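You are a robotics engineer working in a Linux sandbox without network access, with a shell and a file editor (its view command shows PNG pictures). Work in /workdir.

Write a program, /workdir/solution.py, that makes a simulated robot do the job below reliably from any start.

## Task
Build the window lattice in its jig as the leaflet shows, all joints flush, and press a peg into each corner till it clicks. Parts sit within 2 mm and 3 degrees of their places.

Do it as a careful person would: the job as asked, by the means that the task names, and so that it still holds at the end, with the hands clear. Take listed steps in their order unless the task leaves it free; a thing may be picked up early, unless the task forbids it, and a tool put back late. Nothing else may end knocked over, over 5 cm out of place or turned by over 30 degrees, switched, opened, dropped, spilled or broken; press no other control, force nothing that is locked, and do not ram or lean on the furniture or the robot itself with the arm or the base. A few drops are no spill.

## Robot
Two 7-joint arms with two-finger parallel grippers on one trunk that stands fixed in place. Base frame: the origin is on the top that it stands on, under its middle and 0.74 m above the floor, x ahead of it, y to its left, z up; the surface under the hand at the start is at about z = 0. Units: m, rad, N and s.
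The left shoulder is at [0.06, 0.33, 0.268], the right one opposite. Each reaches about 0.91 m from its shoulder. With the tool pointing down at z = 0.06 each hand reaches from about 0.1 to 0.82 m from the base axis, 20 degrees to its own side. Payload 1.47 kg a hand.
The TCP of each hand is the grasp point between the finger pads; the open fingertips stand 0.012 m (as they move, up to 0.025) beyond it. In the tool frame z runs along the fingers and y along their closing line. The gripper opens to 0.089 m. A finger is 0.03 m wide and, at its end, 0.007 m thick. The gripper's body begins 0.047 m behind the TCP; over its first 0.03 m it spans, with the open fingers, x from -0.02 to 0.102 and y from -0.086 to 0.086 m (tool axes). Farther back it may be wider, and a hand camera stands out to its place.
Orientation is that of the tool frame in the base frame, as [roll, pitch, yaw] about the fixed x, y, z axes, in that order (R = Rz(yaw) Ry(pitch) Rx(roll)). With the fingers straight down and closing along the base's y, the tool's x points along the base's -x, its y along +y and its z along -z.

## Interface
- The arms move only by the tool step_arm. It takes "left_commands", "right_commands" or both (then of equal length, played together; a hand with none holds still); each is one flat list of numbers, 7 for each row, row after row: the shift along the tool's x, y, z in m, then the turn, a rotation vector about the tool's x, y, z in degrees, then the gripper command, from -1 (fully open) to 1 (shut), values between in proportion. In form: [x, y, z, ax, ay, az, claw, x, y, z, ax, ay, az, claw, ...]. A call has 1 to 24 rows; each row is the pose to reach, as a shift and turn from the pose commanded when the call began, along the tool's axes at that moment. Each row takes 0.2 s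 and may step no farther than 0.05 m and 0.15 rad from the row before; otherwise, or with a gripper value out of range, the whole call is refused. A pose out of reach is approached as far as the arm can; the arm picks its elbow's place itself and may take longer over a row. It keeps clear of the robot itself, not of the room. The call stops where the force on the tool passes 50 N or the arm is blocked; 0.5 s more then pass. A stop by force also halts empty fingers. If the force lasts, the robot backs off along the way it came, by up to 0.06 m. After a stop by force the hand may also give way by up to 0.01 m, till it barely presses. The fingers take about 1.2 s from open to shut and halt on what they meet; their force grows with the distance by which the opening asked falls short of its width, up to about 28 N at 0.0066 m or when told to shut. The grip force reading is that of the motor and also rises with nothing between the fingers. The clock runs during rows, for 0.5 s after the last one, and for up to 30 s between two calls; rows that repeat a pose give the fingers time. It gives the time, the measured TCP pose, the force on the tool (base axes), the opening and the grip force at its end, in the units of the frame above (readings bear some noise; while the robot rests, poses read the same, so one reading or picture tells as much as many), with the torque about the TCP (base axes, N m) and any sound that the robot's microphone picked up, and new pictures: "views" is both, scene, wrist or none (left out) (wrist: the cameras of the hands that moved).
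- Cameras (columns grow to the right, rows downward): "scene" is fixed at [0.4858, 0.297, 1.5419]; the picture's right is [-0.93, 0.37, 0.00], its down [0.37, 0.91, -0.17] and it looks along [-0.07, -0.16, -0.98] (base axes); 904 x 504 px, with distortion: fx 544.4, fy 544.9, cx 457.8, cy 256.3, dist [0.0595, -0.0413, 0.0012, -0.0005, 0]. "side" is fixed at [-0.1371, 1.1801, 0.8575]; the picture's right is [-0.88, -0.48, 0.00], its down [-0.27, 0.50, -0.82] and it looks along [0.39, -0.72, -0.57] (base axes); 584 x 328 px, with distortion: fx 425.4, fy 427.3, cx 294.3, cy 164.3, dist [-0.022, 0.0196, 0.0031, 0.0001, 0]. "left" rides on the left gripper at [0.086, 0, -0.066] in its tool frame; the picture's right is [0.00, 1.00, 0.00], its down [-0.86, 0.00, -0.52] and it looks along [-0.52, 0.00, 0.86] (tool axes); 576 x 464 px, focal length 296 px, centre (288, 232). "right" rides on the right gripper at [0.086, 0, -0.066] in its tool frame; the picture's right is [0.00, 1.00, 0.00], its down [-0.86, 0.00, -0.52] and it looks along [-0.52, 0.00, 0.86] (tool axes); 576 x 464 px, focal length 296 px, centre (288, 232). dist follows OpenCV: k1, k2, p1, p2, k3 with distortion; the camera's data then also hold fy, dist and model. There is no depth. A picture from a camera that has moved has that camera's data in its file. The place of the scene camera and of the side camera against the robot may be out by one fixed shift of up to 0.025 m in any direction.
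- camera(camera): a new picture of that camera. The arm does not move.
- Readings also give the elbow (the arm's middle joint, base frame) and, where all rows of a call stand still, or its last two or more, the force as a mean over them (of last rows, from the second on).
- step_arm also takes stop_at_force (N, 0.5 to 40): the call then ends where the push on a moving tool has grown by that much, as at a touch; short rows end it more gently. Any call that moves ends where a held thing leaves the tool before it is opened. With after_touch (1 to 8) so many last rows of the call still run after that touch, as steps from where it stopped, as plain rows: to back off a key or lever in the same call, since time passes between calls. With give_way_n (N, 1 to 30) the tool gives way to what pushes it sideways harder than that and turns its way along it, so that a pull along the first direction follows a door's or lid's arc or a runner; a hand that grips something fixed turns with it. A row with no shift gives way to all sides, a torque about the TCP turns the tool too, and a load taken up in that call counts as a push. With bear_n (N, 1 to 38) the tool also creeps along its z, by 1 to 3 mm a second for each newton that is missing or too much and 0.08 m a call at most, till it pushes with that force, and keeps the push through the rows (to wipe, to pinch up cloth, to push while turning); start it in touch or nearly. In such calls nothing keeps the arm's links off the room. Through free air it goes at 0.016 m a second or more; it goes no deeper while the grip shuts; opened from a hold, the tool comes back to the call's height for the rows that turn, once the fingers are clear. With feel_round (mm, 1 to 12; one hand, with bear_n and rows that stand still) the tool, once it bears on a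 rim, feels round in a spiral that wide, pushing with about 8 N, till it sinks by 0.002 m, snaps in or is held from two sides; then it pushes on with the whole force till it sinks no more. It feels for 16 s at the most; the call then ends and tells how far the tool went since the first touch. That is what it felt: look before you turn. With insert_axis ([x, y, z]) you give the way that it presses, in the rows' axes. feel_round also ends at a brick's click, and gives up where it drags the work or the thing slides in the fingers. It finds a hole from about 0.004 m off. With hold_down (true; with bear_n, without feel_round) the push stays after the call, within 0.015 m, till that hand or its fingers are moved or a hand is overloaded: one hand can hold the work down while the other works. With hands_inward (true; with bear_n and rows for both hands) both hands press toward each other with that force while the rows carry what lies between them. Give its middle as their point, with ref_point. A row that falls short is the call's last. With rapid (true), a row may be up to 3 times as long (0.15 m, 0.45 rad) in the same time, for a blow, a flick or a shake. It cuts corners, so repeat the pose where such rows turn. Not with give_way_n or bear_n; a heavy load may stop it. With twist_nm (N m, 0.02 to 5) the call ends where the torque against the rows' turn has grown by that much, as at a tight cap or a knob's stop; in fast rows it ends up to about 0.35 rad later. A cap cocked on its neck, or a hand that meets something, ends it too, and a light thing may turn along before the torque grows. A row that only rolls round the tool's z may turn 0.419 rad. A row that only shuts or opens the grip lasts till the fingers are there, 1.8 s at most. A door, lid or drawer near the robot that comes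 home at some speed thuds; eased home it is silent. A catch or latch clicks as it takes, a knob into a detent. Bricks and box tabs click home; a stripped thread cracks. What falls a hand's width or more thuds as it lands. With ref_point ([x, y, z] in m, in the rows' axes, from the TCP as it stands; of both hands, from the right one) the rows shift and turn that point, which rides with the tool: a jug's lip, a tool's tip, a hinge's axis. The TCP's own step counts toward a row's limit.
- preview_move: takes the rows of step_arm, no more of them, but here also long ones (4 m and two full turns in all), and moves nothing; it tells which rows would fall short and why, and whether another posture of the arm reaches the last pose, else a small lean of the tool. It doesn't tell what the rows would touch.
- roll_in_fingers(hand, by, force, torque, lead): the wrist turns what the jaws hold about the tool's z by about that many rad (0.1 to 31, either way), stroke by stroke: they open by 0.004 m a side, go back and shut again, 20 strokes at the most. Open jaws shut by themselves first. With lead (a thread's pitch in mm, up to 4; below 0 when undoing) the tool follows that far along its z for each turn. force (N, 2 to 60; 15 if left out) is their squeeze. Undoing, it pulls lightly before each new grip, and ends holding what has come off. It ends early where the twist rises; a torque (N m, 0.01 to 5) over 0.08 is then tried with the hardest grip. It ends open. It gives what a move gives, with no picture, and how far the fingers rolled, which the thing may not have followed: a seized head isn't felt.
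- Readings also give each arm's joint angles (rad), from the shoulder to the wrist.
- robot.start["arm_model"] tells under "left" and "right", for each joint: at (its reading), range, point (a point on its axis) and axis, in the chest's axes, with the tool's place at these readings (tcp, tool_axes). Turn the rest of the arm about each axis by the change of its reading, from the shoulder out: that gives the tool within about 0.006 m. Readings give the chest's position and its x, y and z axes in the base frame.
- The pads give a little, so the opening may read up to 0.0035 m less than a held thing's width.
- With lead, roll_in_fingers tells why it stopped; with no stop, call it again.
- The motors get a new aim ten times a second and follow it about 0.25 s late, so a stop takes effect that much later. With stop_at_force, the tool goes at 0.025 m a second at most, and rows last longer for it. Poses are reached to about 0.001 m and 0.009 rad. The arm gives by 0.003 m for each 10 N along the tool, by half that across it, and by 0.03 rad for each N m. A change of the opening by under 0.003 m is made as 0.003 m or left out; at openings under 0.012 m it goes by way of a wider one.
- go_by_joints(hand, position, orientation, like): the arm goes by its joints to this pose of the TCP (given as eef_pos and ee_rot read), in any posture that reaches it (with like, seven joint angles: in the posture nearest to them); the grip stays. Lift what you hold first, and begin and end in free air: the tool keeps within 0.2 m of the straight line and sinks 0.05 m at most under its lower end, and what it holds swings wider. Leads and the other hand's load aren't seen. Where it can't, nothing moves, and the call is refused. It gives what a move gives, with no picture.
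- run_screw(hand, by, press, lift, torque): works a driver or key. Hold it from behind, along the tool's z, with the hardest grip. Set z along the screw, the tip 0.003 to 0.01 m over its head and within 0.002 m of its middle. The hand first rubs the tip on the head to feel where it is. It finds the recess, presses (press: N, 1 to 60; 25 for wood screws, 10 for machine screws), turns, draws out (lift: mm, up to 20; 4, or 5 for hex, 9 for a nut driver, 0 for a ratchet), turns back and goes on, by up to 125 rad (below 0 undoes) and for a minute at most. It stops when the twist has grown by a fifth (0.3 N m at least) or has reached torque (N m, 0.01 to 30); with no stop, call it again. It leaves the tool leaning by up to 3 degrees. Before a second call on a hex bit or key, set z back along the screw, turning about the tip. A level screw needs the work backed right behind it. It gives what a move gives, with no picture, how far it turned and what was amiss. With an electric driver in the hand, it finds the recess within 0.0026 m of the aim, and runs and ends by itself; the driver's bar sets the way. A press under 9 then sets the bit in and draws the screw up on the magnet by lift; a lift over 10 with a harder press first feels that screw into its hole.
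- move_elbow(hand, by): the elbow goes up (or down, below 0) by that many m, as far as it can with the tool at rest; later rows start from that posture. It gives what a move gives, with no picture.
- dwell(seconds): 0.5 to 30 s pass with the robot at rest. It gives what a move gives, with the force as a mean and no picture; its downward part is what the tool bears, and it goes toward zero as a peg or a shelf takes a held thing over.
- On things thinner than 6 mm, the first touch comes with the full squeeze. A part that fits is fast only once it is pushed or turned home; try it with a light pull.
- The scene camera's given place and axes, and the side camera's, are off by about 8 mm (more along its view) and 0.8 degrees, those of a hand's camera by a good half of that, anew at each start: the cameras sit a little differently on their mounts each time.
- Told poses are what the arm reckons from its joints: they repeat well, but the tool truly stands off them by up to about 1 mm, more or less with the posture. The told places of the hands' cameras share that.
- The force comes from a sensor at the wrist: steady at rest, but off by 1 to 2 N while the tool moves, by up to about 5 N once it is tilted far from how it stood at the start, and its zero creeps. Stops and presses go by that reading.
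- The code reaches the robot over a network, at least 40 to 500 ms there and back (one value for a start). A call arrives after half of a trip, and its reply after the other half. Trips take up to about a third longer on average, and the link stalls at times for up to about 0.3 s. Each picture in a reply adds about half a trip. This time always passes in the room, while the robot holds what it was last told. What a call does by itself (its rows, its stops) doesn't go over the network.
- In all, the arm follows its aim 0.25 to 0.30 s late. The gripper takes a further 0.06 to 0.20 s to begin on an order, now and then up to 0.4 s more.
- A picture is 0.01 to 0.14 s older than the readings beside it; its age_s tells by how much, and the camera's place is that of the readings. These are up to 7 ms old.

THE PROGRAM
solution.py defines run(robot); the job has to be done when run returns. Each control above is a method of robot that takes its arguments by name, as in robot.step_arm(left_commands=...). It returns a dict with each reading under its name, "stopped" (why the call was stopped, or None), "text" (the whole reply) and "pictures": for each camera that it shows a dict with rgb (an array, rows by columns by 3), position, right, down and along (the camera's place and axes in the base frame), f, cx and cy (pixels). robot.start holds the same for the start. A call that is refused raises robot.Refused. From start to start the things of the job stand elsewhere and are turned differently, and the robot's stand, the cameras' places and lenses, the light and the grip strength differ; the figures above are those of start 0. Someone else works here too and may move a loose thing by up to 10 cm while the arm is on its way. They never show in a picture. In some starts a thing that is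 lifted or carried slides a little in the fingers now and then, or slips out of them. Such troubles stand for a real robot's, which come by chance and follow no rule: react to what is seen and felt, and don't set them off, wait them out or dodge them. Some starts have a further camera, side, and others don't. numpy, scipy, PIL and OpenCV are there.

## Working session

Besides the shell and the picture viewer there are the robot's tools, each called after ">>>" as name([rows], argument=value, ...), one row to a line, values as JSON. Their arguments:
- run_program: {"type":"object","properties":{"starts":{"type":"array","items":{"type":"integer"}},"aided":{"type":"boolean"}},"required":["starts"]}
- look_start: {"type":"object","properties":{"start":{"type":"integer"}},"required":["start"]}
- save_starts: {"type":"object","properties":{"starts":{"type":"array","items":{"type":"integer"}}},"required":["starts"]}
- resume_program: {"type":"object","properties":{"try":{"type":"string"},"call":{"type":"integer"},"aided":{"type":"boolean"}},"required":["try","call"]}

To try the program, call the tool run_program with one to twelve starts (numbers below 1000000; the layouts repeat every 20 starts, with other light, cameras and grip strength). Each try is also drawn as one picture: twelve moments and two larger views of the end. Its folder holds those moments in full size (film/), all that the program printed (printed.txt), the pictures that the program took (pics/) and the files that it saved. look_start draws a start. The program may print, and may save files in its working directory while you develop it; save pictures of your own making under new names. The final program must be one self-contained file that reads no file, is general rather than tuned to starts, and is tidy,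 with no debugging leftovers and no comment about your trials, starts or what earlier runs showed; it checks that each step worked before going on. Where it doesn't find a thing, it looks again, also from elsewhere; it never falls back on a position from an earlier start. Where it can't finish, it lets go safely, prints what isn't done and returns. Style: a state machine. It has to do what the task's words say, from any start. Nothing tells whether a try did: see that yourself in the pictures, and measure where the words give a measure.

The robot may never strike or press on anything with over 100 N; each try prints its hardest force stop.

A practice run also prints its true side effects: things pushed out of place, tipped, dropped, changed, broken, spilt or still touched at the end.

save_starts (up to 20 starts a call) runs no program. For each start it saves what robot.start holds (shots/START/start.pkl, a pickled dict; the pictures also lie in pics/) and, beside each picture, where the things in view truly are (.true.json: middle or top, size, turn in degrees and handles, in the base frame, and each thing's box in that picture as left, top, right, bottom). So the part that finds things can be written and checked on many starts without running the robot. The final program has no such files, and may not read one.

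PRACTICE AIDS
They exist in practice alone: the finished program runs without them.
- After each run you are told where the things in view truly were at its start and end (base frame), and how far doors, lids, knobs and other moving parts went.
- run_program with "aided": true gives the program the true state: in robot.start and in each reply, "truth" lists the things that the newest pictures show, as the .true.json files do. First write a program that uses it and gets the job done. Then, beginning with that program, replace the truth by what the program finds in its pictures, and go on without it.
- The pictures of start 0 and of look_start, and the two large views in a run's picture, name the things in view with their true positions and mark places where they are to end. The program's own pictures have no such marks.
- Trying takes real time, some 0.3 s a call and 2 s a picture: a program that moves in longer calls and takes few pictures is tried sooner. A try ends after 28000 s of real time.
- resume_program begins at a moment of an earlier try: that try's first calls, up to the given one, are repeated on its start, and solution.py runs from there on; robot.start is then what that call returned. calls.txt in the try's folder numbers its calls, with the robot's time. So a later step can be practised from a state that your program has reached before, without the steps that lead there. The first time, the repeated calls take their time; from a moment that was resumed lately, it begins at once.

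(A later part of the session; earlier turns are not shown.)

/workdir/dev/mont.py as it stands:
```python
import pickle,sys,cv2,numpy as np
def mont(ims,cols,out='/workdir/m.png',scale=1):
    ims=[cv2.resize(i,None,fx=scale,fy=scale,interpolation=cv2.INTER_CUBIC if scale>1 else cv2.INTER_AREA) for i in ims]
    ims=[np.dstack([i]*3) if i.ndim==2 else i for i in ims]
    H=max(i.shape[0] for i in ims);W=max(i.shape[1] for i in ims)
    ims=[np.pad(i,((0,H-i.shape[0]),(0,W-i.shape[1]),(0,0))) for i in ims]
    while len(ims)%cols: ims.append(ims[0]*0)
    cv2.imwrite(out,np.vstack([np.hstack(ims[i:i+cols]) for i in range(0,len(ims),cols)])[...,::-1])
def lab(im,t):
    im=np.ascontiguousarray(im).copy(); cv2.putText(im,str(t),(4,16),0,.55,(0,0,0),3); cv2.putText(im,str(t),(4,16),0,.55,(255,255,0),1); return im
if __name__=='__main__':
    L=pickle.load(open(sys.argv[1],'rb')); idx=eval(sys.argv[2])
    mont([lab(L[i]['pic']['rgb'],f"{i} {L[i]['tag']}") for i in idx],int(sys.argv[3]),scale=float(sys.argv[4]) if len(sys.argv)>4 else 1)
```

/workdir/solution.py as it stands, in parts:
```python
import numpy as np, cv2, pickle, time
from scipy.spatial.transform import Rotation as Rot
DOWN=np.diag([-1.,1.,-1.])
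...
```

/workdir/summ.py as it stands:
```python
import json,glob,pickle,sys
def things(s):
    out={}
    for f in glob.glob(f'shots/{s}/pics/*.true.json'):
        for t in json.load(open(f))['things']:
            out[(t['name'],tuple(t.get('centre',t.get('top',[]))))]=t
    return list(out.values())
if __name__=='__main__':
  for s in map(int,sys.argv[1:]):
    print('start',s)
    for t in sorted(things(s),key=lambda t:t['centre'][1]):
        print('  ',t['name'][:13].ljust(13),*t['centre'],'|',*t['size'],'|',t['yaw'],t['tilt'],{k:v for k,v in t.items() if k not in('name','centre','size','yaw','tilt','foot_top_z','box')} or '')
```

View /workdir/m.png

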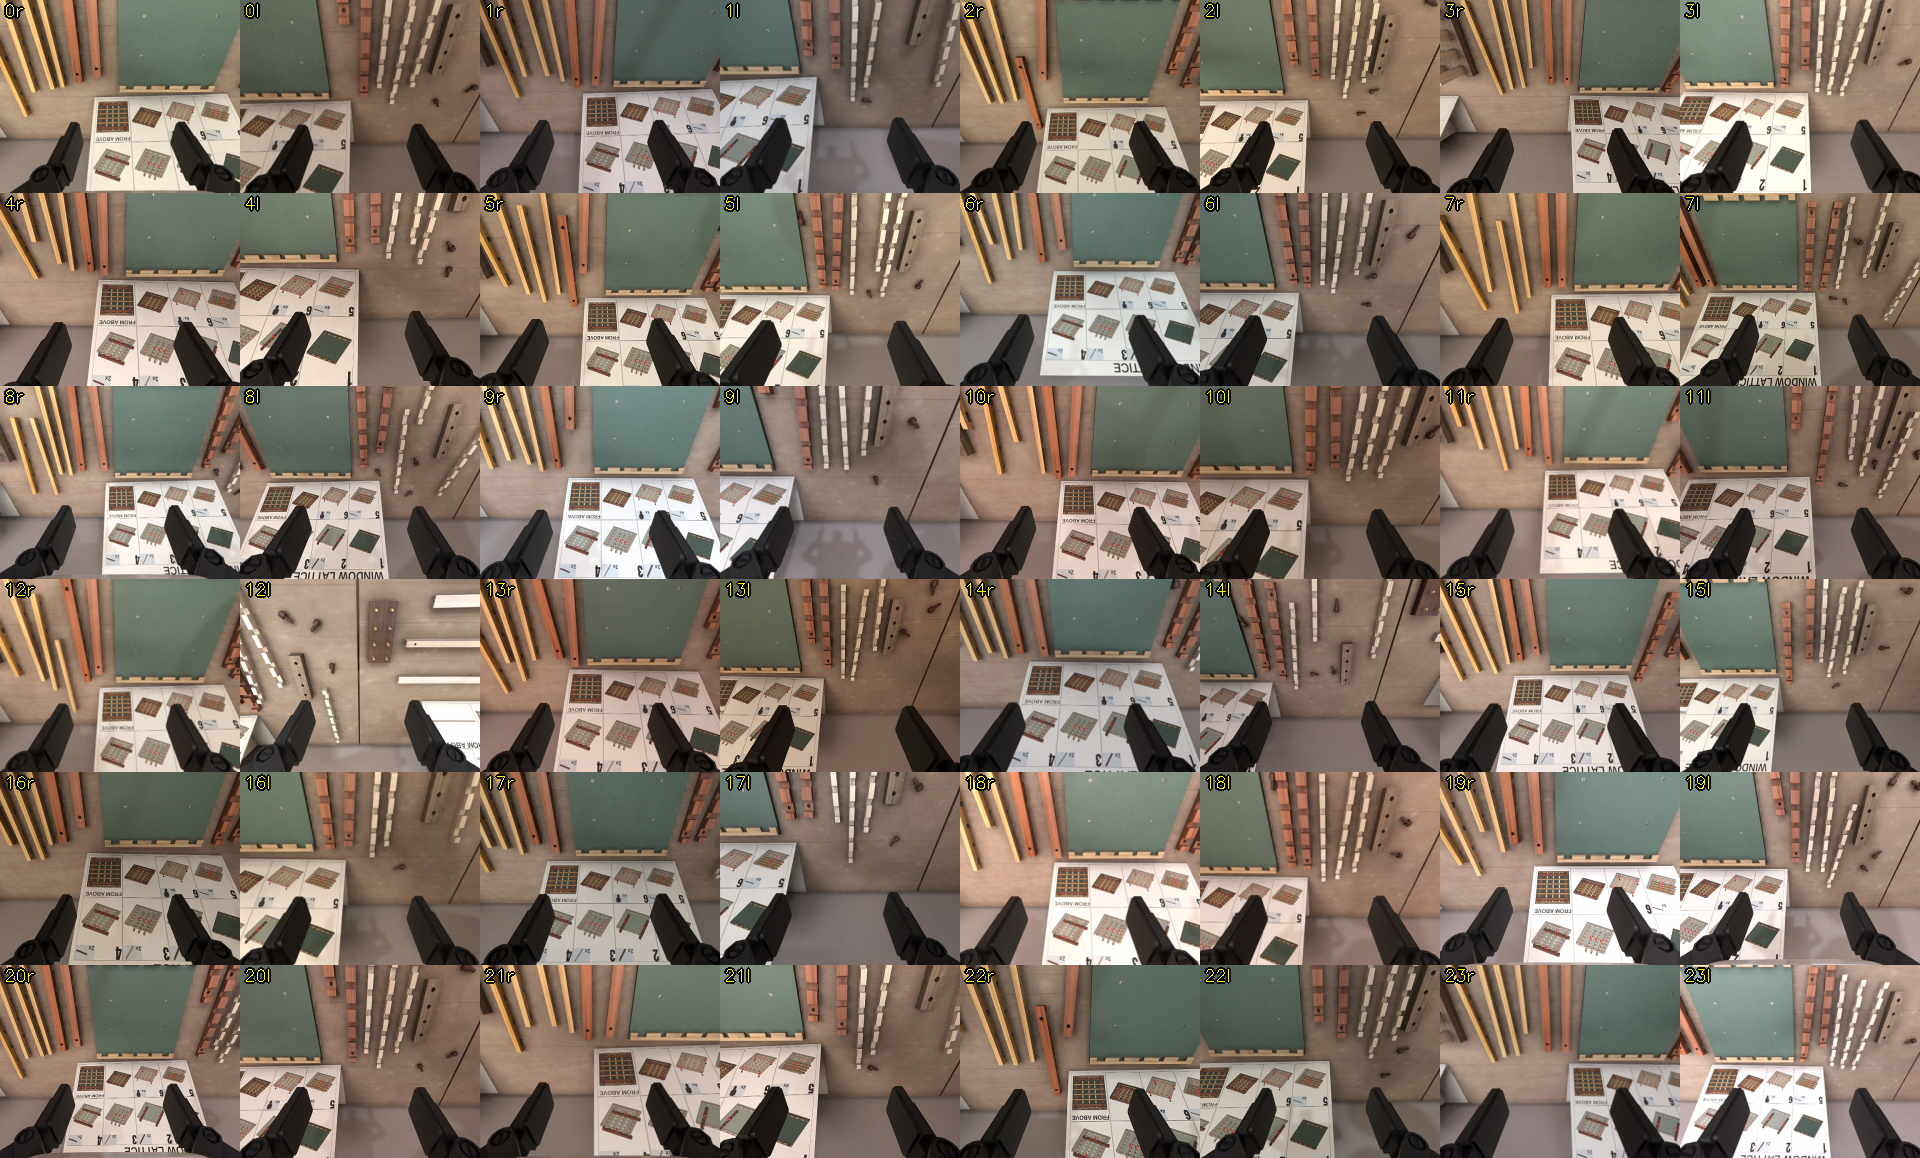

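```bash
cd /workdir; python3 summ.py 0 20 | grep -E 'start|stile|leaf'
mkdir -p src; cat > src/a_head.py <<'E'
"""Builds the window lattice in its jig and pegs its corners.

The left hand lays the stiles and lower bars and sets the pegs, the right hand lays the
rails and cross bars. Everything is located with the hand cameras, by fitting the edges
of the kit's parts to the pictures. Lengths are in m, angles in rad, poses are 4 x 4.
"""
from dataclasses import dataclass
from enum import Enum, auto
from functools import cached_property
from itertools import product

import cv2
import numpy as np
from scipy.spatial.transform import Rotation

MM = 0.001
DEG = np.pi / 180
X, Y, Z = np.eye(3)

# ---------------------------------------------------------------------------- poses

FINGERS_DOWN = np.diag([-1.0, 1.0, -1.0, 1.0])


def pose_at(position=(0, 0, 0), yaw=0.0, pitch=0.0, roll=0.0):
    pose = np.eye(4)
    pose[:3, :3] = Rotation.from_euler("ZYX", [yaw, pitch, roll]).as_matrix()
    pose[:3, 3] = position
    return pose


def tool_at(position, yaw=0.0, tilt=0.0, roll=0.0):
    """A tool pose. At yaw 0 the camera is on the robot's side; a positive tilt raises it."""
    return pose_at(position, yaw, tilt, roll) @ FINGERS_DOWN


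def angles_of(pose):
    """Yaw, pitch and roll, as pose_at takes them."""
    return np.array([np.arctan2(pose[1, 0], pose[0, 0]),
                     -np.arcsin(np.clip(pose[2, 0], -1, 1)),
                     np.arctan2(pose[2, 1], pose[2, 2])])


def nudge(step):
    """The pose made of a shift, step[:3], and a rotation vector, step[3:]."""
    pose = np.eye(4)
    pose[:3, :3] = cv2.Rodrigues(np.array(step[3:6], float))[0]
    pose[:3, 3] = step[:3]
    return pose


def step_of(pose):
    """The inverse of nudge."""
    return np.r_[pose[:3, 3], Rotation.from_matrix(pose[:3, :3]).as_rotvec()]


def shifted(pose, shift):
    moved = pose.copy()
    moved[:3, 3] += shift
    return moved


def at_height(pose, z):
    return shifted(pose, (z - pose[2, 3]) * Z)


def apply(pose, points):
    return np.asarray(points) @ pose[:3, :3].T + pose[:3, 3]


def gap(a, b):
    """The distance and the angle between two poses."""
    step = step_of(inv(a) @ b)
    return norm(step[:3]), norm(step[3:])


def wrap(angle, near=0.0, period=2 * np.pi):
    return (angle - near + period / 2) % period - period / 2 + near


def unit(vectors):
    return vectors / (norm(vectors, axis=-1, keepdims=True) + 1e-12)

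E
sed -i 's/^from scipy.spatial/from numpy.linalg import inv, norm\nfrom scipy.spatial/' src/a_head.py
cat > src/c_view.py <<'E'

# ------------------------------------------------------------------------- pictures

FINGER_REACH = 25 * MM
FULL_OPENING = 89 * MM
CAMERA_PLACE = np.array([0.086, 0.0, -0.066])


class View:
    """A picture with its camera; `told` is the camera's pose before its mount is corrected."""

    def __init__(self, picture, tool=None, opening=None, mount=np.eye(4)):
        self.rgb = np.asarray(picture["rgb"], np.float32)
        self.focal = picture["f"]
        self.centre = np.array([picture["cx"], picture["cy"]]) - 0.5
        self.tool, self.opening = tool, opening
        self.told = np.eye(4)
        self.told[:3] = np.transpose([picture[k] for k in ("right", "down", "along", "position")])
        if tool is not None:
            self.told[:3, 3] = apply(tool, CAMERA_PLACE)
        self.pose = self.told @ mount

    @property
    def eye(self):
        return self.pose[:3, 3]

    def project(self, points, pose=None):
        pose = self.pose if pose is None else pose
        local = (points - pose[:3, 3]) @ pose[:3, :3]
        return local[..., :2] / np.maximum(local[..., 2:], MM) * self.focal + self.centre

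    def on_plane(self, pixels, z):
        flat = (np.asarray(pixels) - self.centre) / self.focal
        rays = flat @ self.pose[:3, :2].T + self.pose[:3, 2]
        return self.eye + rays * (z - self.eye[2]) / rays[..., 2:]

    @cached_property
    def clear(self):
        """1 where the hand's own fingers don't hide the scene."""
        mask = np.zeros(self.rgb.shape[:2], np.float32)
        mask[2:-2, 2:-2] = 1
        if self.tool is None:
            return mask
        half = self.opening / 2
        tip = FINGER_REACH - 13 * MM * (self.opening / FULL_OPENING) ** 3
        # Sections of a finger: distance from its tip, half width, inner and outer face.
        sections = np.array([[-1, 10, -0.5, 8], [14, 17, -0.5, 9], [22, 17, -0.5, 14],
                             [52, 17, -0.5, 17], [62, 19, -0.5, 24], [100, 19, 5, 65]]) * MM
        for side, k in product((1, -1), range(len(sections) - 1)):
            corners = [(sx * width, side * (half + y), tip - back)
                       for back, width, *faces in sections[k:k + 2] for sx in (1, -1) for y in faces]
            outline = cv2.convexHull(np.int32(self.project(apply(self.tool, corners))))
            cv2.fillConvexPoly(mask, outline, 0)
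        return mask

    @cached_property
    def tones(self):
        """Lightness, redness and yellowness, as logarithms."""
        red, green, blue = np.log(cv2.GaussianBlur(self.rgb, (0, 0), 0.8) + 6).transpose(2, 0, 1)
        return np.dstack([(red + green) / 2, red - green, green - blue])

    def sees(self, points):
        return sample(self.clear, self.project(points)) > 0.99


def sample(image, pixels, method=cv2.INTER_LINEAR):
    """The image's values at fractional pixels; 0 outside it."""
    grid = np.float32(np.clip(pixels, -9, 9999))
    values = cv2.remap(image, grid if grid.ndim == 3 else grid.reshape(1, -1, 2), None, method)
    return values.reshape(grid.shape[:-1] + image.shape[2:])

E
cat > src/e_arm.py <<'E'

# ----------------------------------------------------------------------------- arms


class Setback(Exception):
    """A step didn't work out; the state machine recovers and tries again."""


class Arm:
    """One arm with its gripper and camera."""

    def __init__(self, robot, name, readings):
        self.robot, self.name, self.readings = robot, name, readings
        self.side = 1 if name == "left" else -1
        self.model = robot.start["arm_model"][name]
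        self.chest = np.array(robot.start["chest position"])
        self.shoulder = self.chest + self.model["point"][0]
        self.height_error = 0.0
        self.mount = np.eye(4)
        self.aim = self.pose
        self.asked_opening = self.opening
        self.heard = ""

    def read(self, key):
        return self.readings[f"{self.name}_{key}"]

    @property
    def pose(self):
        return pose_at(self.read("eef_pos") - self.height_error * Z, *self.read("ee_rot")[::-1])

    @property
    def opening(self):
        return self.read("gripper_width")

    @property
    def force(self):
        return np.array(self.read("force"))

    def look(self):
        picture = self.robot.camera(camera=self.name)["pictures"][self.name]
        return View(picture, self.pose, self.opening, self.mount)

    def middle_yaw(self, pose):
        """The tool's yaw at which the last joint would be in the middle of its range."""
        wrist = apply(pose, -0.2 * Z) - self.shoulder
        return np.arctan2(wrist[1], wrist[0]) + self.side * 135 * DEG

    def path(self, goals, stride, turn):
        """Poses through the goals, turning the way that keeps the last joint in its range."""
        last = np.r_[self.aim[:3, 3], angles_of(self.aim @ FINGERS_DOWN)]
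        last[3] = wrap(last[3], self.middle_yaw(self.aim) + self.side * self.read("joint angles")[6])
        poses = []
        for goal in goals:
            end = np.r_[goal[:3, 3], angles_of(goal @ FINGERS_DOWN)]
            end[3] = wrap(end[3], self.middle_yaw(goal))
            way = end - last
            count = int(max(norm(way[:3]) / stride, norm(way[3:]) / turn)) + 1
            poses += [tool_at(q[:3], *q[3:]) for q in np.linspace(last, end, count + 1)[1:]]
            last = end
        return poses

    def rows(self, poses):
        claw = np.clip(1 - 2 * self.asked_opening / FULL_OPENING, -1, 1)
        steps = [step_of(inv(self.aim) @ pose) for pose in poses]
        numbers = [float(v) for step in steps for v in (*step[:3], *step[3:] / DEG, claw)]
        return {f"{self.name}_commands": numbers}

    def play(self, poses, **options):
        """Runs the poses as rows. Returns why the arm stopped early, or None."""
        for first in range(0, len(poses), 20):
            batch = poses[first:first + 20]
            reply = self.robot.step_arm(**self.rows(batch), **options)
            self.readings.update(reply)
            self.heard += reply["text"]
            self.aim = self.pose if reply["stopped"] or "bear_n" in options else batch[-1]
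            if reply["stopped"]:
                return reply["stopped"]
        return None

    def move(self, *goals, speed=0.2, spin=0.6):
        stopped = self.play(self.path(goals, speed * 0.2, spin * 0.2))
        distance, angle = gap(self.pose, goals[-1])
        if stopped or distance > 8 * MM or angle > 4 * DEG:
            self.aim = self.pose
            raise Setback(f"the {self.name} hand fell short ({stopped})")

    def settle(self, goal):
        """Homes in on a near pose. A small sway first gets the motors past their dead band."""
        for _ in range(4):
            distance, angle = gap(self.pose, goal)
            if distance < 0.5 * MM and angle < 0.003:
                break
            self.aim = self.pose
            self.play([shifted(goal, 3 * MM * Z) @ nudge([0, 0, 0, 1.5 * DEG, 0, 0]), goal, goal])
        self.aim = goal

    def feel(self, goal, force, stride=3 * MM):
        """Moves slowly toward the goal. Returns whether a touch ended the move."""
        return bool(self.play(self.path([goal], stride, 0.05), stop_at_force=force))

    def grip(self, opening):
        self.asked_opening = opening
        self.play([self.aim])

E
cat > dev/wrap.py <<'E'


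# ---- development wrapper
import pickle as _pickle, traceback as _tb, sys as _sys
np.set_printoptions(suppress=True,precision=2,linewidth=200)
class _Spy:
    def __init__(s,robot):
        s._r=robot; s.start=robot.start; s.Refused=robot.Refused; s.log=[]; s.n=0; s.views=[]; s.f=open('trace.txt','w'); s.truth=None
    def __getattr__(s,name):
        fn=getattr(s._r,name)
        def call(**kw):
            r=fn(**kw); s.n+=1
            fr=_sys._getframe(1); names=[]
            while fr and len(names)<5: names.append(fr.f_code.co_name); fr=fr.f_back
            who='<'.join(n for n in names if n not in('play','run','_run','_look'))
            if r.get('truth'): s.truth=r['truth']
            h='left' if 'left_commands' in kw or kw.get('hand')=='left' else 'right'
            if h+'_eef_pos' in r:
                extra=[l for l in r['text'].split('\n') if not l.startswith(('t:','left_','right_','chest')) and 'joints allow' not in l]
                a=angles_of(pose_at((0,0,0),*r[h+'_ee_rot'][::-1])@FINGERS_DOWN)/DEG
                print(s.n,who,h[0],r['t'],np.round(np.array(r[h+'_eef_pos'])*1e3,1).tolist(),np.round(a,1).tolist(),'F',r[h+'_force'],r[h+'_ft_torque'],'w',r[h+'_gripper_width'],r[h+'_finger_force'],'q',np.round(r[h+'_joint angles'],1).tolist(),{k:v for k,v in kw.items() if 'commands' not in k} or '',extra or '',file=s.f,flush=True)
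            else: print(s.n,who,name,kw.get('camera',''),f'view {len(s.views)}' if name=='camera' else r['text'],file=s.f,flush=True)
            s.who=who
            return r
        return call
_run=run
def run(robot):
    spy=_Spy(robot); look=Arm.look
    def _look(self):
        v=look(self)
        spy.views.append(dict(tag=f'{spy.n} {spy.who}',cam=self.name,pic=dict(rgb=np.uint8(v.rgb)),told=v.told,mount=self.mount,tool=v.tool,opening=v.opening,focal=v.focal,truth=spy.truth,jig=getattr(self,'jig',None),dz=self.height_error))
        return v
    Arm.look=_look
    global print
    import builtins
    def print(*a,**k):
        builtins.print(*a,**k)
        if 'file' not in k: builtins.print('  >>',*a,file=spy.f,flush=True)
    globals()['trace']=lambda *a: builtins.print('  ..',*a,file=spy.f,flush=True)
    try: _run(spy)
    finally:
        _pickle.dump(spy.views,open('log.pkl','wb')); Arm.look=look
E
cat > dev/e3.py <<'E'
def eye_at(eye,yaw,tilt):
    pose=tool_at((0,0,0),yaw,tilt); return shifted(pose,np.array(eye)-apply(pose,CAMERA_PLACE))
def rough_jig(views):
    g=np.stack([*np.meshgrid(np.arange(0,.75,.005),np.arange(-.5,.5,.005),indexing='ij'),np.full((150,200),.012)],-1)
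    green=np.zeros(g.shape[:2],np.float32)
    for v in views:
        t=sample(v.tones,v.project(g)); seen=v.sees(g)
        if seen.any(): green=np.maximum(green,seen&(t[...,1]<np.percentile(t[seen,1],65)-.22))
    box=cv2.GaussianBlur(cv2.blur(green,(57,51)),(0,0),3)
    return g[np.unravel_index(box.argmax(),box.shape)],box.max()
def run(robot):
    rd=dict(robot.start); L=Arm(robot,'left',rd); R=Arm(robot,'right',rd)
    J,_=rough_jig([View(p) for p in robot.start['pictures'].values()]); print(J)
    T=robot.start['truth']
    park=lambda a: eye_at([0.35,J[1]+a.side*.38,.45],a.side*90*DEG,20*DEG)
    R.move(park(R)); R.look()
    for a in(L,R):
        s=a.side
        for yaw,tilt in((0,20),(90,20),(180,15)):
            p=eye_at([J[0],J[1],.3],s*yaw*DEG,tilt*DEG); a.move(shifted(p,p[:3,0]*[.05,.05,0])); a.look()
        a.asked_opening=.02; a.move(tool_at([J[0],J[1],.05],s*np.pi)); a.feel(at_height(a.aim,.025),3); a.look()
        for k in(-1,1):
            g=tool_at([J[0],J[1]+k*.11,.055],s*np.pi+k*.03); a.move(g); a.settle(g)
        a.look(); a.asked_opening=.089; a.move(at_height(a.aim,.2))
        kinds=('lattice stile','lower lattice bar') if s>0 else('lattice rail','cross lattice bar')
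        for k in kinds:
            t=max((t for t in T if t['name']==k),key=lambda t:t['centre'][1]*s*(1 if 'bar' in k else -1))
            try:
                g=tool_at([*t['centre'][:2],.15],wrap(t['yaw']*DEG,0,np.pi)+s*np.pi/2); a.move(at_height(g,.2),g); a.look()
            except Setback as e: print(e)
        a.move(at_height(a.aim,.25),park(a))
        if s>0: a.look()
E
cat src/a_head.py src/c_view.py src/e_arm.py dev/e3.py dev/wrap.py > solution.py; python3 - <<'E'
import sys; sys.path.insert(0,'/workdir')
from solution import *
import pickle
from summ import things
for s in range(40):
    d=pickle.load(open(f'/workdir/shots/{s}/start.pkl','rb'))
    J,sc=rough_jig([View(p) for p in d['pictures'].values()])
    c=min((t for t in things(s) if 'cross' in t['name']),key=lambda t:t['centre'][1])
    print(s,np.round(J[:2]*1e3),round(sc,2),np.round((c['centre']-J)[:2]*1e3),end=' | ' if s%3<2 else '\n')
E
```

```text
start 0
   leaflet       0.638 -0.037 0.133 | 0.42 0.193 0.265 | -88.0 0 
   lattice stile 0.195 0.164 0.011 | 0.276 0.022 0.022 | -179.0 0 
   lattice stile 0.378 0.212 0.011 | 0.276 0.022 0.022 | -1.0 0 
start 20
   lattice stile 0.195 0.164 0.011 | 0.276 0.022 0.022 | -179.0 0 
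   lattice stile 0.378 0.212 0.011 | 0.276 0.022 0.022 | -1.0 0 
0 [370. -30.] 0.95 [ 107. -450.] | 1 [ 335. -100.] 0.92 [  38. -427.] | 2 [370. -30.] 0.94 [ -79. -448.]
3 [370. -30.] 0.96 [  23. -434.] | 4 [320. -95.] 0.94 [  22. -404.] | 5 [370.  70.] 0.95 [ -19. -458.]
6 [380.  70.] 0.92 [  67. -430.] | 7 [380. -20.] 0.94 [  75. -452.] | 8 [375.  55.] 0.94 [  84. -430.]
9 [355.   5.] 0.94 [ -35. -428.] | 10 [ 385. -140.] 0.84 [-133. -455.] | 11 [340. -75.] 0.9 [-116. -441.]
12 [365.  65.] 0.96 [  -2. -444.] | 13 [370. -20.] 0.95 [ 123. -444.] | 14 [365.  80.] 0.89 [ -10. -431.]
15 [ 375. -135.] 0.94 [  51. -459.] | 16 [325. -65.] 0.94 [   4. -429.] | 17 [340.  20.] 0.89 [  53. -436.]
18 [385. -35.] 0.92 [ -75. -460.] | 19 [370. -10.] 0.96 [  22. -452.] | 20 [365. -20.] 0.96 [ 112. -460.]
21 [345. -95.] 0.93 [  28. -432.] | 22 [380. -20.] 0.93 [ -89. -458.] | 23 [380. -20.] 0.97 [  13. -444.]
24 [315. -80.] 0.95 [  27. -419.] | 25 [385.  75.] 0.91 [ -34. -463.] | 26 [380.  80.] 0.93 [  67. -440.]
27 [375. -25.] 0.95 [  80. -447.] | 28 [395.  75.] 0.91 [  64. -450.] | 29 [315.  30.] 0.96 [   5. -453.]
30 [ 375. -120.] 0.96 [-124. -475.] | 31 [330. -90.] 0.94 [-106. -426.] | 32 [385.  85.] 0.94 [ -22. -464.]
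33 [375. -25.] 0.96 [ 118. -439.] | 34 [385.  65.] 0.92 [ -30. -416.] | 35 [ 385. -115.] 0.94 [  41. -479.]
36 [315. -70.] 0.97 [  14. -424.] | 37 [325.  15.] 0.93 [  68. -431.] | 38 [360. -30.] 0.94 [ -50. -465.]
39 [380. -15.] 0.94 [  12. -447.] | 
```

>>> run_program(starts=[40,41,44,48,50,52,54], aided=true)

```text
start 40: the program ran to its end; ended at 87 s after 54 calls; force stops 0; side effects: none; picture: runs/005_start40/film.png
truly, at the start (base frame, m): lattice stile middle [0.195, 0.164, 0.011], turned -179.0 degrees; lower lattice bar middle [0.348, 0.256, 0.011], turned 178.0 degrees; lower lattice bar middle [0.401, 0.301, 0.011], turned -3.0 degrees; lower lattice bar middle [0.346, 0.351, 0.011], turned -4.0 degrees; lattice stile middle [0.378, 0.212, 0.011], turned -1.0 degrees; lattice rail middle [0.337, -0.229, 0.011], turned -2.0 degrees; cross lattice bar middle [0.367, -0.334, 0.011], turned 0.0 degrees; cross lattice bar middle [0.374, -0.366, 0.011], turned 0.0 degrees; cross lattice bar middle [0.384, -0.416, 0.011], turned -4.0 degrees; cross lattice bar middle [0.477, -0.48, 0.011], turned 178.0 degrees; lattice rail middle [0.353, -0.28, 0.011], turned -3.0 degrees; corner peg middle [0.498, 0.523, 0.008], turned -51.0 degrees; corner peg middle [0.202, 0.49, 0.008], turned 28.0 degrees; corner peg middle [0.546, 0.437, 0.008], turned 32.0 degrees; corner peg middle [0.278, 0.476, 0.008], turned 70.0 degrees; leaflet middle [0.638, -0.037, 0.133], turned -88.0 degrees
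truly, at the end (base frame, m): lattice stile middle [0.195, 0.164, 0.011], turned -179.0 degrees; lower lattice bar middle [0.348, 0.256, 0.011], turned 178.0 degrees; lower lattice bar middle [0.401, 0.301, 0.011], turned -3.0 degrees; lower lattice bar middle [0.346, 0.351, 0.011], turned -4.0 degrees; lattice stile middle [0.378, 0.212, 0.011], turned -1.0 degrees; lattice rail middle [0.337, -0.229, 0.011], turned -2.0 degrees; cross lattice bar middle [0.367, -0.334, 0.011], turned 0.0 degrees; cross lattice bar middle [0.374, -0.366, 0.011], turned 0.0 degrees; cross lattice bar middle [0.384, -0.416, 0.011], turned -4.0 degrees; cross lattice bar middle [0.477, -0.48, 0.011], turned 178.0 degrees; lattice rail middle [0.353, -0.28, 0.011], turned -3.0 degrees; corner peg middle [0.498, 0.523, 0.008], turned -51.0 degrees; corner peg middle [0.202, 0.49, 0.008], turned 28.0 degrees; corner peg middle [0.546, 0.437, 0.008], turned 32.0 degrees; corner peg middle [0.278, 0.476, 0.008], turned 70.0 degrees; slat blank middle [0.334, -0.542, 0.066], turned -90.0 degrees
[ 0.38 -0.03  0.01]

start 41: the program ran to its end; ended at 81 s after 53 calls; force stops 0; side effects: none; picture: runs/005_start41/film.png
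truly, at the start (base frame, m): lattice stile middle [0.286, 0.103, 0.011], turned -5.0 degrees; lower lattice bar middle [0.423, 0.205, 0.011], turned -178.0 degrees; lower lattice bar middle [0.375, 0.249, 0.011], turned -2.0 degrees; lower lattice bar middle [0.376, 0.425, 0.011], turned 11.0 degrees; lattice stile middle [0.319, 0.16, 0.011], turned 0.0 degrees; lattice rail middle [0.33, -0.265, 0.011], turned -4.0 degrees; cross lattice bar middle [0.315, -0.379, 0.011], turned 3.0 degrees; cross lattice bar middle [0.298, -0.421, 0.011], turned 3.0 degrees; cross lattice bar middle [0.3, -0.479, 0.011], turned 0.0 degrees; cross lattice bar middle [0.373, -0.527, 0.011], turned 1.0 degrees; lattice rail middle [0.334, -0.329, 0.011], turned -1.0 degrees; corner peg middle [0.568, 0.256, 0.008], turned 72.0 degrees; corner peg middle [0.146, 0.254, 0.008], turned 30.0 degrees; corner peg middle [0.141, 0.204, 0.008], turned 75.0 degrees; corner peg middle [0.203, 0.356, 0.008], turned -100.0 degrees; leaflet middle [0.59, -0.103, 0.133], turned -88.0 degrees
truly, at the end (base frame, m): lattice stile middle [0.286, 0.103, 0.011], turned -5.0 degrees; lower lattice bar middle [0.423, 0.205, 0.011], turned -178.0 degrees; lower lattice bar middle [0.375, 0.249, 0.011], turned -2.0 degrees; lower lattice bar middle [0.376, 0.425, 0.011], turned 11.0 degrees; lattice stile middle [0.319, 0.16, 0.011], turned 0.0 degrees; lattice rail middle [0.33, -0.265, 0.011], turned -4.0 degrees; cross lattice bar middle [0.315, -0.379, 0.011], turned 3.0 degrees; cross lattice bar middle [0.298, -0.421, 0.011], turned 3.0 degrees; cross lattice bar middle [0.3, -0.479, 0.011], turned 0.0 degrees; cross lattice bar middle [0.373, -0.527, 0.011], turned 1.0 degrees; lattice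 rail middle [0.334, -0.329, 0.011], turned -1.0 degrees; corner peg middle [0.568, 0.256, 0.008], turned 72.0 degrees; corner peg middle [0.146, 0.254, 0.008], turned 30.0 degrees; corner peg middle [0.141, 0.204, 0.008], turned 75.0 degrees; corner peg middle [0.203, 0.356, 0.008], turned -100.0 degrees; slat blank middle [0.332, -0.592, 0.066], turned -90.0 degrees
[ 0.32 -0.08  0.01]

start 44: the program ran to its end; ended at 80 s after 55 calls; force stops 0; side effects: none; picture: runs/005_start44/film.png
truly, at the start (base frame, m): lattice stile middle [0.306, 0.099, 0.011], turned -1.0 degrees; lower lattice bar middle [0.324, 0.201, 0.011], turned -3.0 degrees; lower lattice bar middle [0.289, 0.247, 0.011], turned 2.0 degrees; lower lattice bar middle [0.341, 0.288, 0.011], turned -3.0 degrees; lattice stile middle [0.286, 0.152, 0.011], turned 3.0 degrees; lattice rail middle [0.329, -0.275, 0.011], turned -2.0 degrees; cross lattice bar middle [0.316, -0.362, 0.011], turned -3.0 degrees; cross lattice bar middle [0.295, -0.4, 0.011], turned 0.0 degrees; cross lattice bar middle [0.238, -0.441, 0.011], turned -4.0 degrees; cross lattice bar middle [0.342, -0.499, 0.011], turned 8.0 degrees; lattice rail middle [0.319, -0.32, 0.011], turned 0.0 degrees; corner peg middle [0.209, 0.412, 0.008], turned -67.0 degrees; corner peg middle [0.508, 0.377, 0.008], turned 4.0 degrees; corner peg middle [0.229, 0.337, 0.023], turned 36.0 degrees; corner peg middle [0.435, 0.356, 0.008], turned -137.0 degrees; leaflet middle [0.589, -0.094, 0.133], turned -92.0 degrees
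truly, at the end (base frame, m): lattice stile middle [0.306, 0.099, 0.011], turned -1.0 degrees; lower lattice bar middle [0.324, 0.201, 0.011], turned -3.0 degrees; lower lattice bar middle [0.289, 0.247, 0.011], turned 2.0 degrees; lower lattice bar middle [0.341, 0.288, 0.011], turned -3.0 degrees; lattice stile middle [0.286, 0.152, 0.011], turned 3.0 degrees; lattice rail middle [0.329, -0.275, 0.011], turned -2.0 degrees; cross lattice bar middle [0.316, -0.362, 0.011], turned -3.0 degrees; cross lattice bar middle [0.295, -0.4, 0.011], turned 0.0 degrees; cross lattice bar middle [0.238, -0.441, 0.011], turned -4.0 degrees; cross lattice bar middle [0.342, -0.499, 0.011], turned 8.0 degrees; lattice rail middle [0.319, -0.32, 0.011], turned 0.0 degrees; corner peg middle [0.209, 0.412, 0.008], turned -67.0 degrees; corner peg middle [0.508, 0.377, 0.008], turned 4.0 degrees; corner peg middle [0.229, 0.337, 0.023], turned 36.0 degrees; corner peg middle [0.435, 0.356, 0.008], turned -137.0 degrees; slat blank middle [0.332, -0.592, 0.066], turned -90.0 degrees
[ 0.33 -0.07  0.01]

start 48: the program ran to its end; ended at 86 s after 53 calls; force stops 0; side effects: none; picture: runs/005_start48/film.png
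truly, at the start (base frame, m): lattice stile middle [0.345, 0.249, 0.011], turned 3.0 degrees; lower lattice bar middle [0.447, 0.373, 0.011], turned 2.0 degrees; lower lattice bar middle [0.461, 0.578, 0.011], turned 165.0 degrees; lower lattice bar middle [0.209, 0.424, 0.011], turned 174.0 degrees; lattice stile middle [0.291, 0.311, 0.011], turned 177.0 degrees; lattice rail middle [0.355, -0.115, 0.011], turned 4.0 degrees; cross lattice bar middle [0.373, -0.228, 0.011], turned 0.0 degrees; cross lattice bar middle [0.369, -0.263, 0.011], turned 0.0 degrees; cross lattice bar middle [0.461, -0.304, 0.011], turned -180.0 degrees; cross lattice bar middle [0.459, -0.375, 0.011], turned -7.0 degrees; lattice rail middle [0.357, -0.182, 0.011], turned -2.0 degrees; corner peg middle [0.461, 0.43, 0.008], turned -151.0 degrees; corner peg middle [0.596, 0.432, 0.008], turned -46.0 degrees; corner peg middle [0.245, 0.56, 0.008], turned 55.0 degrees; corner peg middle [0.505, 0.307, 0.008], turned 32.0 degrees; leaflet middle [0.641, 0.106, 0.133], turned -88.0 degrees
truly, at the end (base frame, m): lattice stile middle [0.345, 0.249, 0.011], turned 3.0 degrees; lower lattice bar middle [0.447, 0.373, 0.011], turned 2.0 degrees; lower lattice bar middle [0.461, 0.578, 0.011], turned 165.0 degrees; lower lattice bar middle [0.209, 0.424, 0.011], turned 174.0 degrees; lattice stile middle [0.291, 0.311, 0.011], turned 177.0 degrees; lattice rail middle [0.355, -0.115, 0.011], turned 4.0 degrees; cross lattice bar middle [0.373, -0.228, 0.011], turned 0.0 degrees; cross lattice bar middle [0.369, -0.263, 0.011], turned 0.0 degrees; cross lattice bar middle [0.461, -0.304, 0.011], turned -180.0 degrees; cross lattice bar middle [0.459, -0.375, 0.011], turned -7.0 degrees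; lattice rail middle [0.357, -0.182, 0.011], turned -2.0 degrees; corner peg middle [0.461, 0.43, 0.008], turned -151.0 degrees; corner peg middle [0.596, 0.432, 0.008], turned -46.0 degrees; corner peg middle [0.245, 0.56, 0.008], turned 55.0 degrees; corner peg middle [0.505, 0.307, 0.008], turned 32.0 degrees; slat blank middle [0.334, -0.442, 0.066], turned -90.0 degrees
[0.39 0.07 0.01]

start 50: the program ran to its end; ended at 90 s after 56 calls; force stops 0; side effects: none; picture: runs/005_start50/film.png
truly, at the start (base frame, m): lattice stile middle [0.389, 0.064, 0.011], turned -3.0 degrees; lower lattice bar middle [0.406, 0.166, 0.011], turned -2.0 degrees; lower lattice bar middle [0.371, 0.205, 0.011], turned -2.0 degrees; lower lattice bar middle [0.397, 0.249, 0.011], turned -1.0 degrees; lattice stile middle [0.368, 0.116, 0.011], turned 3.0 degrees; lattice rail middle [0.387, -0.322, 0.011], turned -5.0 degrees; cross lattice bar middle [0.377, -0.419, 0.011], turned 0.0 degrees; cross lattice bar middle [0.283, -0.484, 0.011], turned 2.0 degrees; cross lattice bar middle [0.252, -0.595, 0.011], turned -2.0 degrees; cross lattice bar middle [0.382, -0.535, 0.011], turned -8.0 degrees; lattice rail middle [0.396, -0.379, 0.011], turned 2.0 degrees; corner peg middle [0.412, 0.396, 0.008], turned 152.0 degrees; corner peg middle [0.165, 0.305, 0.008], turned 84.0 degrees; corner peg middle [0.418, 0.347, 0.008], turned 150.0 degrees; corner peg middle [0.265, 0.39, 0.008], turned 115.0 degrees; slat blank middle [0.43, -0.642, 0.066], turned -90.0 degrees
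truly, at the end (base frame, m): lattice stile middle [0.389, 0.064, 0.011], turned -3.0 degrees; lower lattice bar middle [0.406, 0.166, 0.011], turned -2.0 degrees; lower lattice bar middle [0.371, 0.205, 0.011], turned -2.0 degrees; lower lattice bar middle [0.397, 0.249, 0.011], turned -1.0 degrees; lattice stile middle [0.368, 0.116, 0.011], turned 3.0 degrees; lattice rail middle [0.387, -0.322, 0.011], turned -5.0 degrees; cross lattice bar middle [0.377, -0.419, 0.011], turned 0.0 degrees; cross lattice bar middle [0.283, -0.484, 0.011], turned 2.0 degrees; cross lattice bar middle [0.252, -0.595, 0.011], turned -2.0 degrees; cross lattice bar middle [0.382, -0.535, 0.011], turned -8.0 degrees; lattice rail middle [0.396, -0.379, 0.011], turned 2.0 degrees; corner peg middle [0.412, 0.396, 0.008], turned 152.0 degrees; corner peg middle [0.165, 0.305, 0.008], turned 84.0 degrees; corner peg middle [0.418, 0.347, 0.008], turned 150.0 degrees; corner peg middle [0.265, 0.39, 0.008], turned 115.0 degrees; slat blank middle [0.334, -0.642, 0.066], turned -90.0 degrees
[ 0.39 -0.13  0.01]

start 52: the program ran to its end; ended at 83 s after 55 calls; force stops 0; side effects: none; picture: runs/005_start52/film.png
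truly, at the start (base frame, m): lattice stile middle [0.333, 0.259, 0.011], turned 5.0 degrees; lower lattice bar middle [0.329, 0.36, 0.011], turned -7.0 degrees; lower lattice bar middle [0.262, 0.424, 0.011], turned 4.0 degrees; lower lattice bar middle [0.55, 0.57, 0.011], turned -177.0 degrees; lattice stile middle [0.369, 0.31, 0.011], turned 0.0 degrees; lattice rail middle [0.354, -0.12, 0.011], turned -1.0 degrees; cross lattice bar middle [0.52, -0.227, 0.011], turned 180.0 degrees; cross lattice bar middle [0.416, -0.264, 0.011], turned -4.0 degrees; cross lattice bar middle [0.379, -0.302, 0.011], turned 0.0 degrees; cross lattice bar middle [0.363, -0.379, 0.011], turned 0.0 degrees; lattice rail middle [0.381, -0.169, 0.011], turned 3.0 degrees; corner peg middle [0.21, 0.503, 0.008], turned 47.0 degrees; corner peg middle [0.542, 0.456, 0.008], turned -81.0 degrees; corner peg middle [0.343, 0.592, 0.008], turned -2.0 degrees; corner peg middle [0.228, 0.565, 0.008], turned -42.0 degrees; peg stand middle [0.373, 0.502, 0.011], turned -90.0 degrees
truly, at the end (base frame, m): lattice stile middle [0.333, 0.259, 0.011], turned 5.0 degrees; lower lattice bar middle [0.329, 0.36, 0.011], turned -7.0 degrees; lower lattice bar middle [0.262, 0.424, 0.011], turned 4.0 degrees; lower lattice bar middle [0.55, 0.57, 0.011], turned -177.0 degrees; lattice stile middle [0.369, 0.31, 0.011], turned 0.0 degrees; lattice rail middle [0.354, -0.12, 0.011], turned -1.0 degrees; cross lattice bar middle [0.52, -0.227, 0.011], turned 180.0 degrees; cross lattice bar middle [0.416, -0.264, 0.011], turned -4.0 degrees; cross lattice bar middle [0.379, -0.302, 0.011], turned 0.0 degrees; cross lattice bar middle [0.363, -0.379, 0.011], turned 0.0 degrees; lattice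 rail middle [0.381, -0.169, 0.011], turned 3.0 degrees; corner peg middle [0.21, 0.503, 0.008], turned 47.0 degrees; corner peg middle [0.542, 0.456, 0.008], turned -81.0 degrees; corner peg middle [0.343, 0.592, 0.008], turned -2.0 degrees; corner peg middle [0.228, 0.565, 0.008], turned -42.0 degrees; slat blank middle [0.334, -0.442, 0.066], turned -90.0 degrees
[0.37 0.08 0.01]

start 54: the program ran to its end; ended at 85 s after 55 calls; force stops 0; side effects: none; picture: runs/005_start54/film.png
truly, at the start (base frame, m): lattice stile middle [0.351, 0.261, 0.011], turned -1.0 degrees; lower lattice bar middle [0.426, 0.36, 0.011], turned -3.0 degrees; lower lattice bar middle [0.25, 0.426, 0.011], turned 0.0 degrees; lower lattice bar middle [0.303, 0.607, 0.011], turned -179.0 degrees; lattice stile middle [0.384, 0.315, 0.011], turned -2.0 degrees; lattice rail middle [0.382, -0.107, 0.011], turned 3.0 degrees; cross lattice bar middle [0.39, -0.22, 0.011], turned 2.0 degrees; cross lattice bar middle [0.373, -0.26, 0.011], turned 1.0 degrees; cross lattice bar middle [0.399, -0.307, 0.011], turned -2.0 degrees; cross lattice bar middle [0.355, -0.351, 0.011], turned -3.0 degrees; lattice rail middle [0.375, -0.169, 0.011], turned 0.0 degrees; corner peg middle [0.508, 0.42, 0.008], turned 82.0 degrees; corner peg middle [0.492, 0.485, 0.008], turned -68.0 degrees; corner peg middle [0.295, 0.484, 0.008], turned -178.0 degrees; corner peg middle [0.334, 0.221, 0.008], turned 113.0 degrees; leaflet middle [0.64, 0.054, 0.133], turned -90.0 degrees
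truly, at the end (base frame, m): lattice stile middle [0.351, 0.261, 0.011], turned -1.0 degrees; lower lattice bar middle [0.426, 0.36, 0.011], turned -3.0 degrees; lower lattice bar middle [0.25, 0.426, 0.011], turned 0.0 degrees; lower lattice bar middle [0.303, 0.607, 0.011], turned -179.0 degrees; lattice stile middle [0.384, 0.315, 0.011], turned -2.0 degrees; lattice rail middle [0.382, -0.107, 0.011], turned 3.0 degrees; cross lattice bar middle [0.39, -0.22, 0.011], turned 2.0 degrees; cross lattice bar middle [0.373, -0.26, 0.011], turned 1.0 degrees; cross lattice bar middle [0.399, -0.307, 0.011], turned -2.0 degrees; cross lattice bar middle [0.355, -0.351, 0.011], turned -3.0 degrees; lattice rail middle [0.375, -0.169, 0.011], turned 0.0 degrees; corner peg middle [0.508, 0.42, 0.008], turned 82.0 degrees; corner peg middle [0.492, 0.485, 0.008], turned -68.0 degrees; corner peg middle [0.295, 0.484, 0.008], turned -178.0 degrees; corner peg middle [0.334, 0.221, 0.008], turned 113.0 degrees; slat blank middle [0.334, -0.442, 0.066], turned -90.0 degrees
[0.38 0.08 0.01]
```

```bash
cd /workdir; ls runs; grep -h -E 'settle|feel' runs/*start40/trace.txt runs/*start52/trace.txt | cut -c1-75
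```

```text
002_start3
003_start3
005_start40
005_start41
005_start44
005_start48
005_start50
005_start52
005_start54
10 feel<<module> l 18.1 [380.6, -34.5, 37.8] [180.0, -0.0, -0.2] F [-0.1, 0
13 settle<<module> l 21.1 [380.4, -145.0, 55.4] [178.3, 0.3, 0.4] F [0.1, 0
14 settle<<module> l 22.5 [379.8, -144.4, 55.3] [178.3, -0.0, -0.2] F [0.1,
15 settle<<module> l 23.9 [380.6, -145.6, 54.6] [178.3, -0.3, 0.3] F [0.3, 
16 settle<<module> l 25.2 [379.1, -144.7, 54.9] [178.2, -0.0, -0.1] F [-0.2
18 settle<<module> l 28.5 [380.6, 75.0, 55.3] [-178.1, -0.2, -0.4] F [-0.2,
19 settle<<module> l 29.9 [379.7, 74.8, 54.3] [-178.2, 0.4, -0.1] F [-0.1, 
20 settle<<module> l 31.3 [380.4, 75.1, 54.9] [-178.2, -0.1, 0.0] F [0.1, 0
36 feel<<module> r 58.7 [380.9, -35.6, 37.1] [180.0, -0.0, 0.1] F [-0.6, -0
39 settle<<module> r 61.7 [380.6, -144.3, 54.4] [178.0, 0.1, -0.0] F [-0.2,
40 settle<<module> r 63.1 [379.8, -144.7, 55.6] [178.6, -0.0, 0.1] F [-0.1,
41 settle<<module> r 64.4 [379.8, -145.5, 54.6] [178.0, -0.1, 0.0] F [-0.3,
42 settle<<module> r 65.8 [380.3, -144.7, 54.6] [178.5, -0.1, 0.0] F [-0.1,
44 settle<<module> r 69.1 [380.4, 74.6, 55.0] [-178.0, 0.1, -0.4] F [-0.3, 
45 settle<<module> r 70.5 [380.2, 75.1, 55.2] [-178.6, 0.4, 0.1] F [-0.3, -
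46 settle<<module> r 71.9 [379.6, 74.2, 55.1] [-178.1, -0.2, -0.1] F [-0.2,
47 settle<<module> r 73.2 [380.3, 75.2, 55.0] [-178.2, -0.2, -0.0] F [-0.1,
10 feel<<module> l 17.9 [369.9, 79.9, 37.4] [179.8, 0.1, -0.2] F [0.0, 0.4,
13 settle<<module> l 20.5 [370.4, -30.3, 55.5] [178.4, 0.2, 0.1] F [-0.2, 0
14 settle<<module> l 21.7 [370.0, -29.3, 54.3] [178.5, -0.4, 0.1] F [0.2, -
15 settle<<module> l 22.9 [369.7, -30.7, 55.6] [177.9, 0.5, 0.2] F [0.2, 0.
16 settle<<module> l 24.2 [370.0, -29.4, 54.9] [178.4, -0.2, 0.0] F [-0.1, 
18 settle<<module> l 27.2 [371.1, 189.7, 54.8] [-178.5, 0.0, -0.6] F [0.2, 
19 settle<<module> l 28.5 [370.4, 190.3, 55.1] [-178.5, -0.2, 0.1] F [-0.1,
20 settle<<module> l 29.7 [369.4, 190.0, 54.8] [-178.0, 0.4, 0.2] F [0.3, -
21 settle<<module> l 30.9 [369.8, 189.3, 55.1] [-178.6, -0.1, 0.0] F [0.1, 
37 feel<<module> r 58.6 [370.0, 81.3, 37.0] [180.0, -0.0, -0.1] F [0.1, 0.0
40 settle<<module> r 62.0 [370.2, -29.6, 54.9] [177.9, 0.2, 0.0] F [-0.2, 0
41 settle<<module> r 63.3 [369.9, -30.1, 54.8] [178.7, -0.2, 0.3] F [0.2, 0
42 settle<<module> r 64.5 [370.5, -30.1, 54.8] [178.0, -0.2, -0.0] F [0.1, 
43 settle<<module> r 65.8 [369.5, -30.0, 56.2] [178.2, 0.3, -0.5] F [0.3, -
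45 settle<<module> r 69.1 [370.2, 190.2, 54.1] [-178.2, 0.3, 0.2] F [0.4, -
46 settle<<module> r 70.3 [370.5, 189.4, 55.0] [-178.3, -0.2, -0.2] F [-0.3
47 settle<<module> r 71.5 [369.6, 190.6, 55.4] [-178.3, 0.1, 0.0] F [0.0, 0
48 settle<<module> r 72.8 [370.3, 189.7, 55.2] [-178.4, -0.2, 0.2] F [0.1, 
```

```bash
cd /workdir; cat > dev/e4.py <<'E'
def run(robot):
    rd=dict(robot.start); a=Arm(robot,'left',rd); R=Arm(robot,'right',rd)
    R.move(tool_at([.35,-.4,.28],-1))
    g=tool_at([.38,-.1,.07],np.pi); a.move(at_height(g,.2),g)
    def err():
        s=step_of(inv(g)@a.pose)*1e3; return s
    def test(name,fn,n=8):
        E=[]
        for i in range(n): fn(i); E.append(err())
        E=np.array(E); print(name,'mean',E.mean(0),'sd',E.std(0))
    W=lambda z,r,ax=3: shifted(g,z*MM*Z)@nudge(np.eye(6)[ax]*r*DEG)
    test('sway',lambda i:a.play([W(3,1.5),g,g]))
    test('sway+4',lambda i:a.play([W(3,1.5)]+[g]*5))
    test('sway+call',lambda i:(a.play([W(3,1.5),g]),a.play([g])))
    test('sway0',lambda i:a.play([W(3,1.5),g]))
    test('slow',lambda i:a.play([W(3,1.5),W(3,1.5),W(3,1.5),W(2,1),W(1,.5),g,g]))
    test('small',lambda i:a.play([W(1.5,.7)]*3+[g,g]))
    test('small+-',lambda i:a.play([W(1.5,.7*(-1)**i)]*3+[g,g]))
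    test('yaw+-',lambda i:a.play([W(1.5,1.2*(-1)**i,5)]*3+[g,g]))
    test('zonly',lambda i:a.play([W(5,0),g,g]))
    test('zslow',lambda i:a.play([W(z,0) for z in(8,8,6,4,2,0)]))
    for d in (3,-3,5,-5):
        a.play([g@nudge([0,0,0,0,0,d*1e-3])]*2); e1=err(); a.play([W(5,0)@nudge([0,0,0,0,0,d*1e-3]),a.aim,a.aim]); print(d,e1,err())
E
cat src/a_head.py src/c_view.py src/e_arm.py dev/e4.py dev/wrap.py > solution.py; python3 dev/mont.py runs/005_start48/log.pkl '[0,1,2,3,6,7,8,14,15]' 3 0.9
```

```text
(no output)
```

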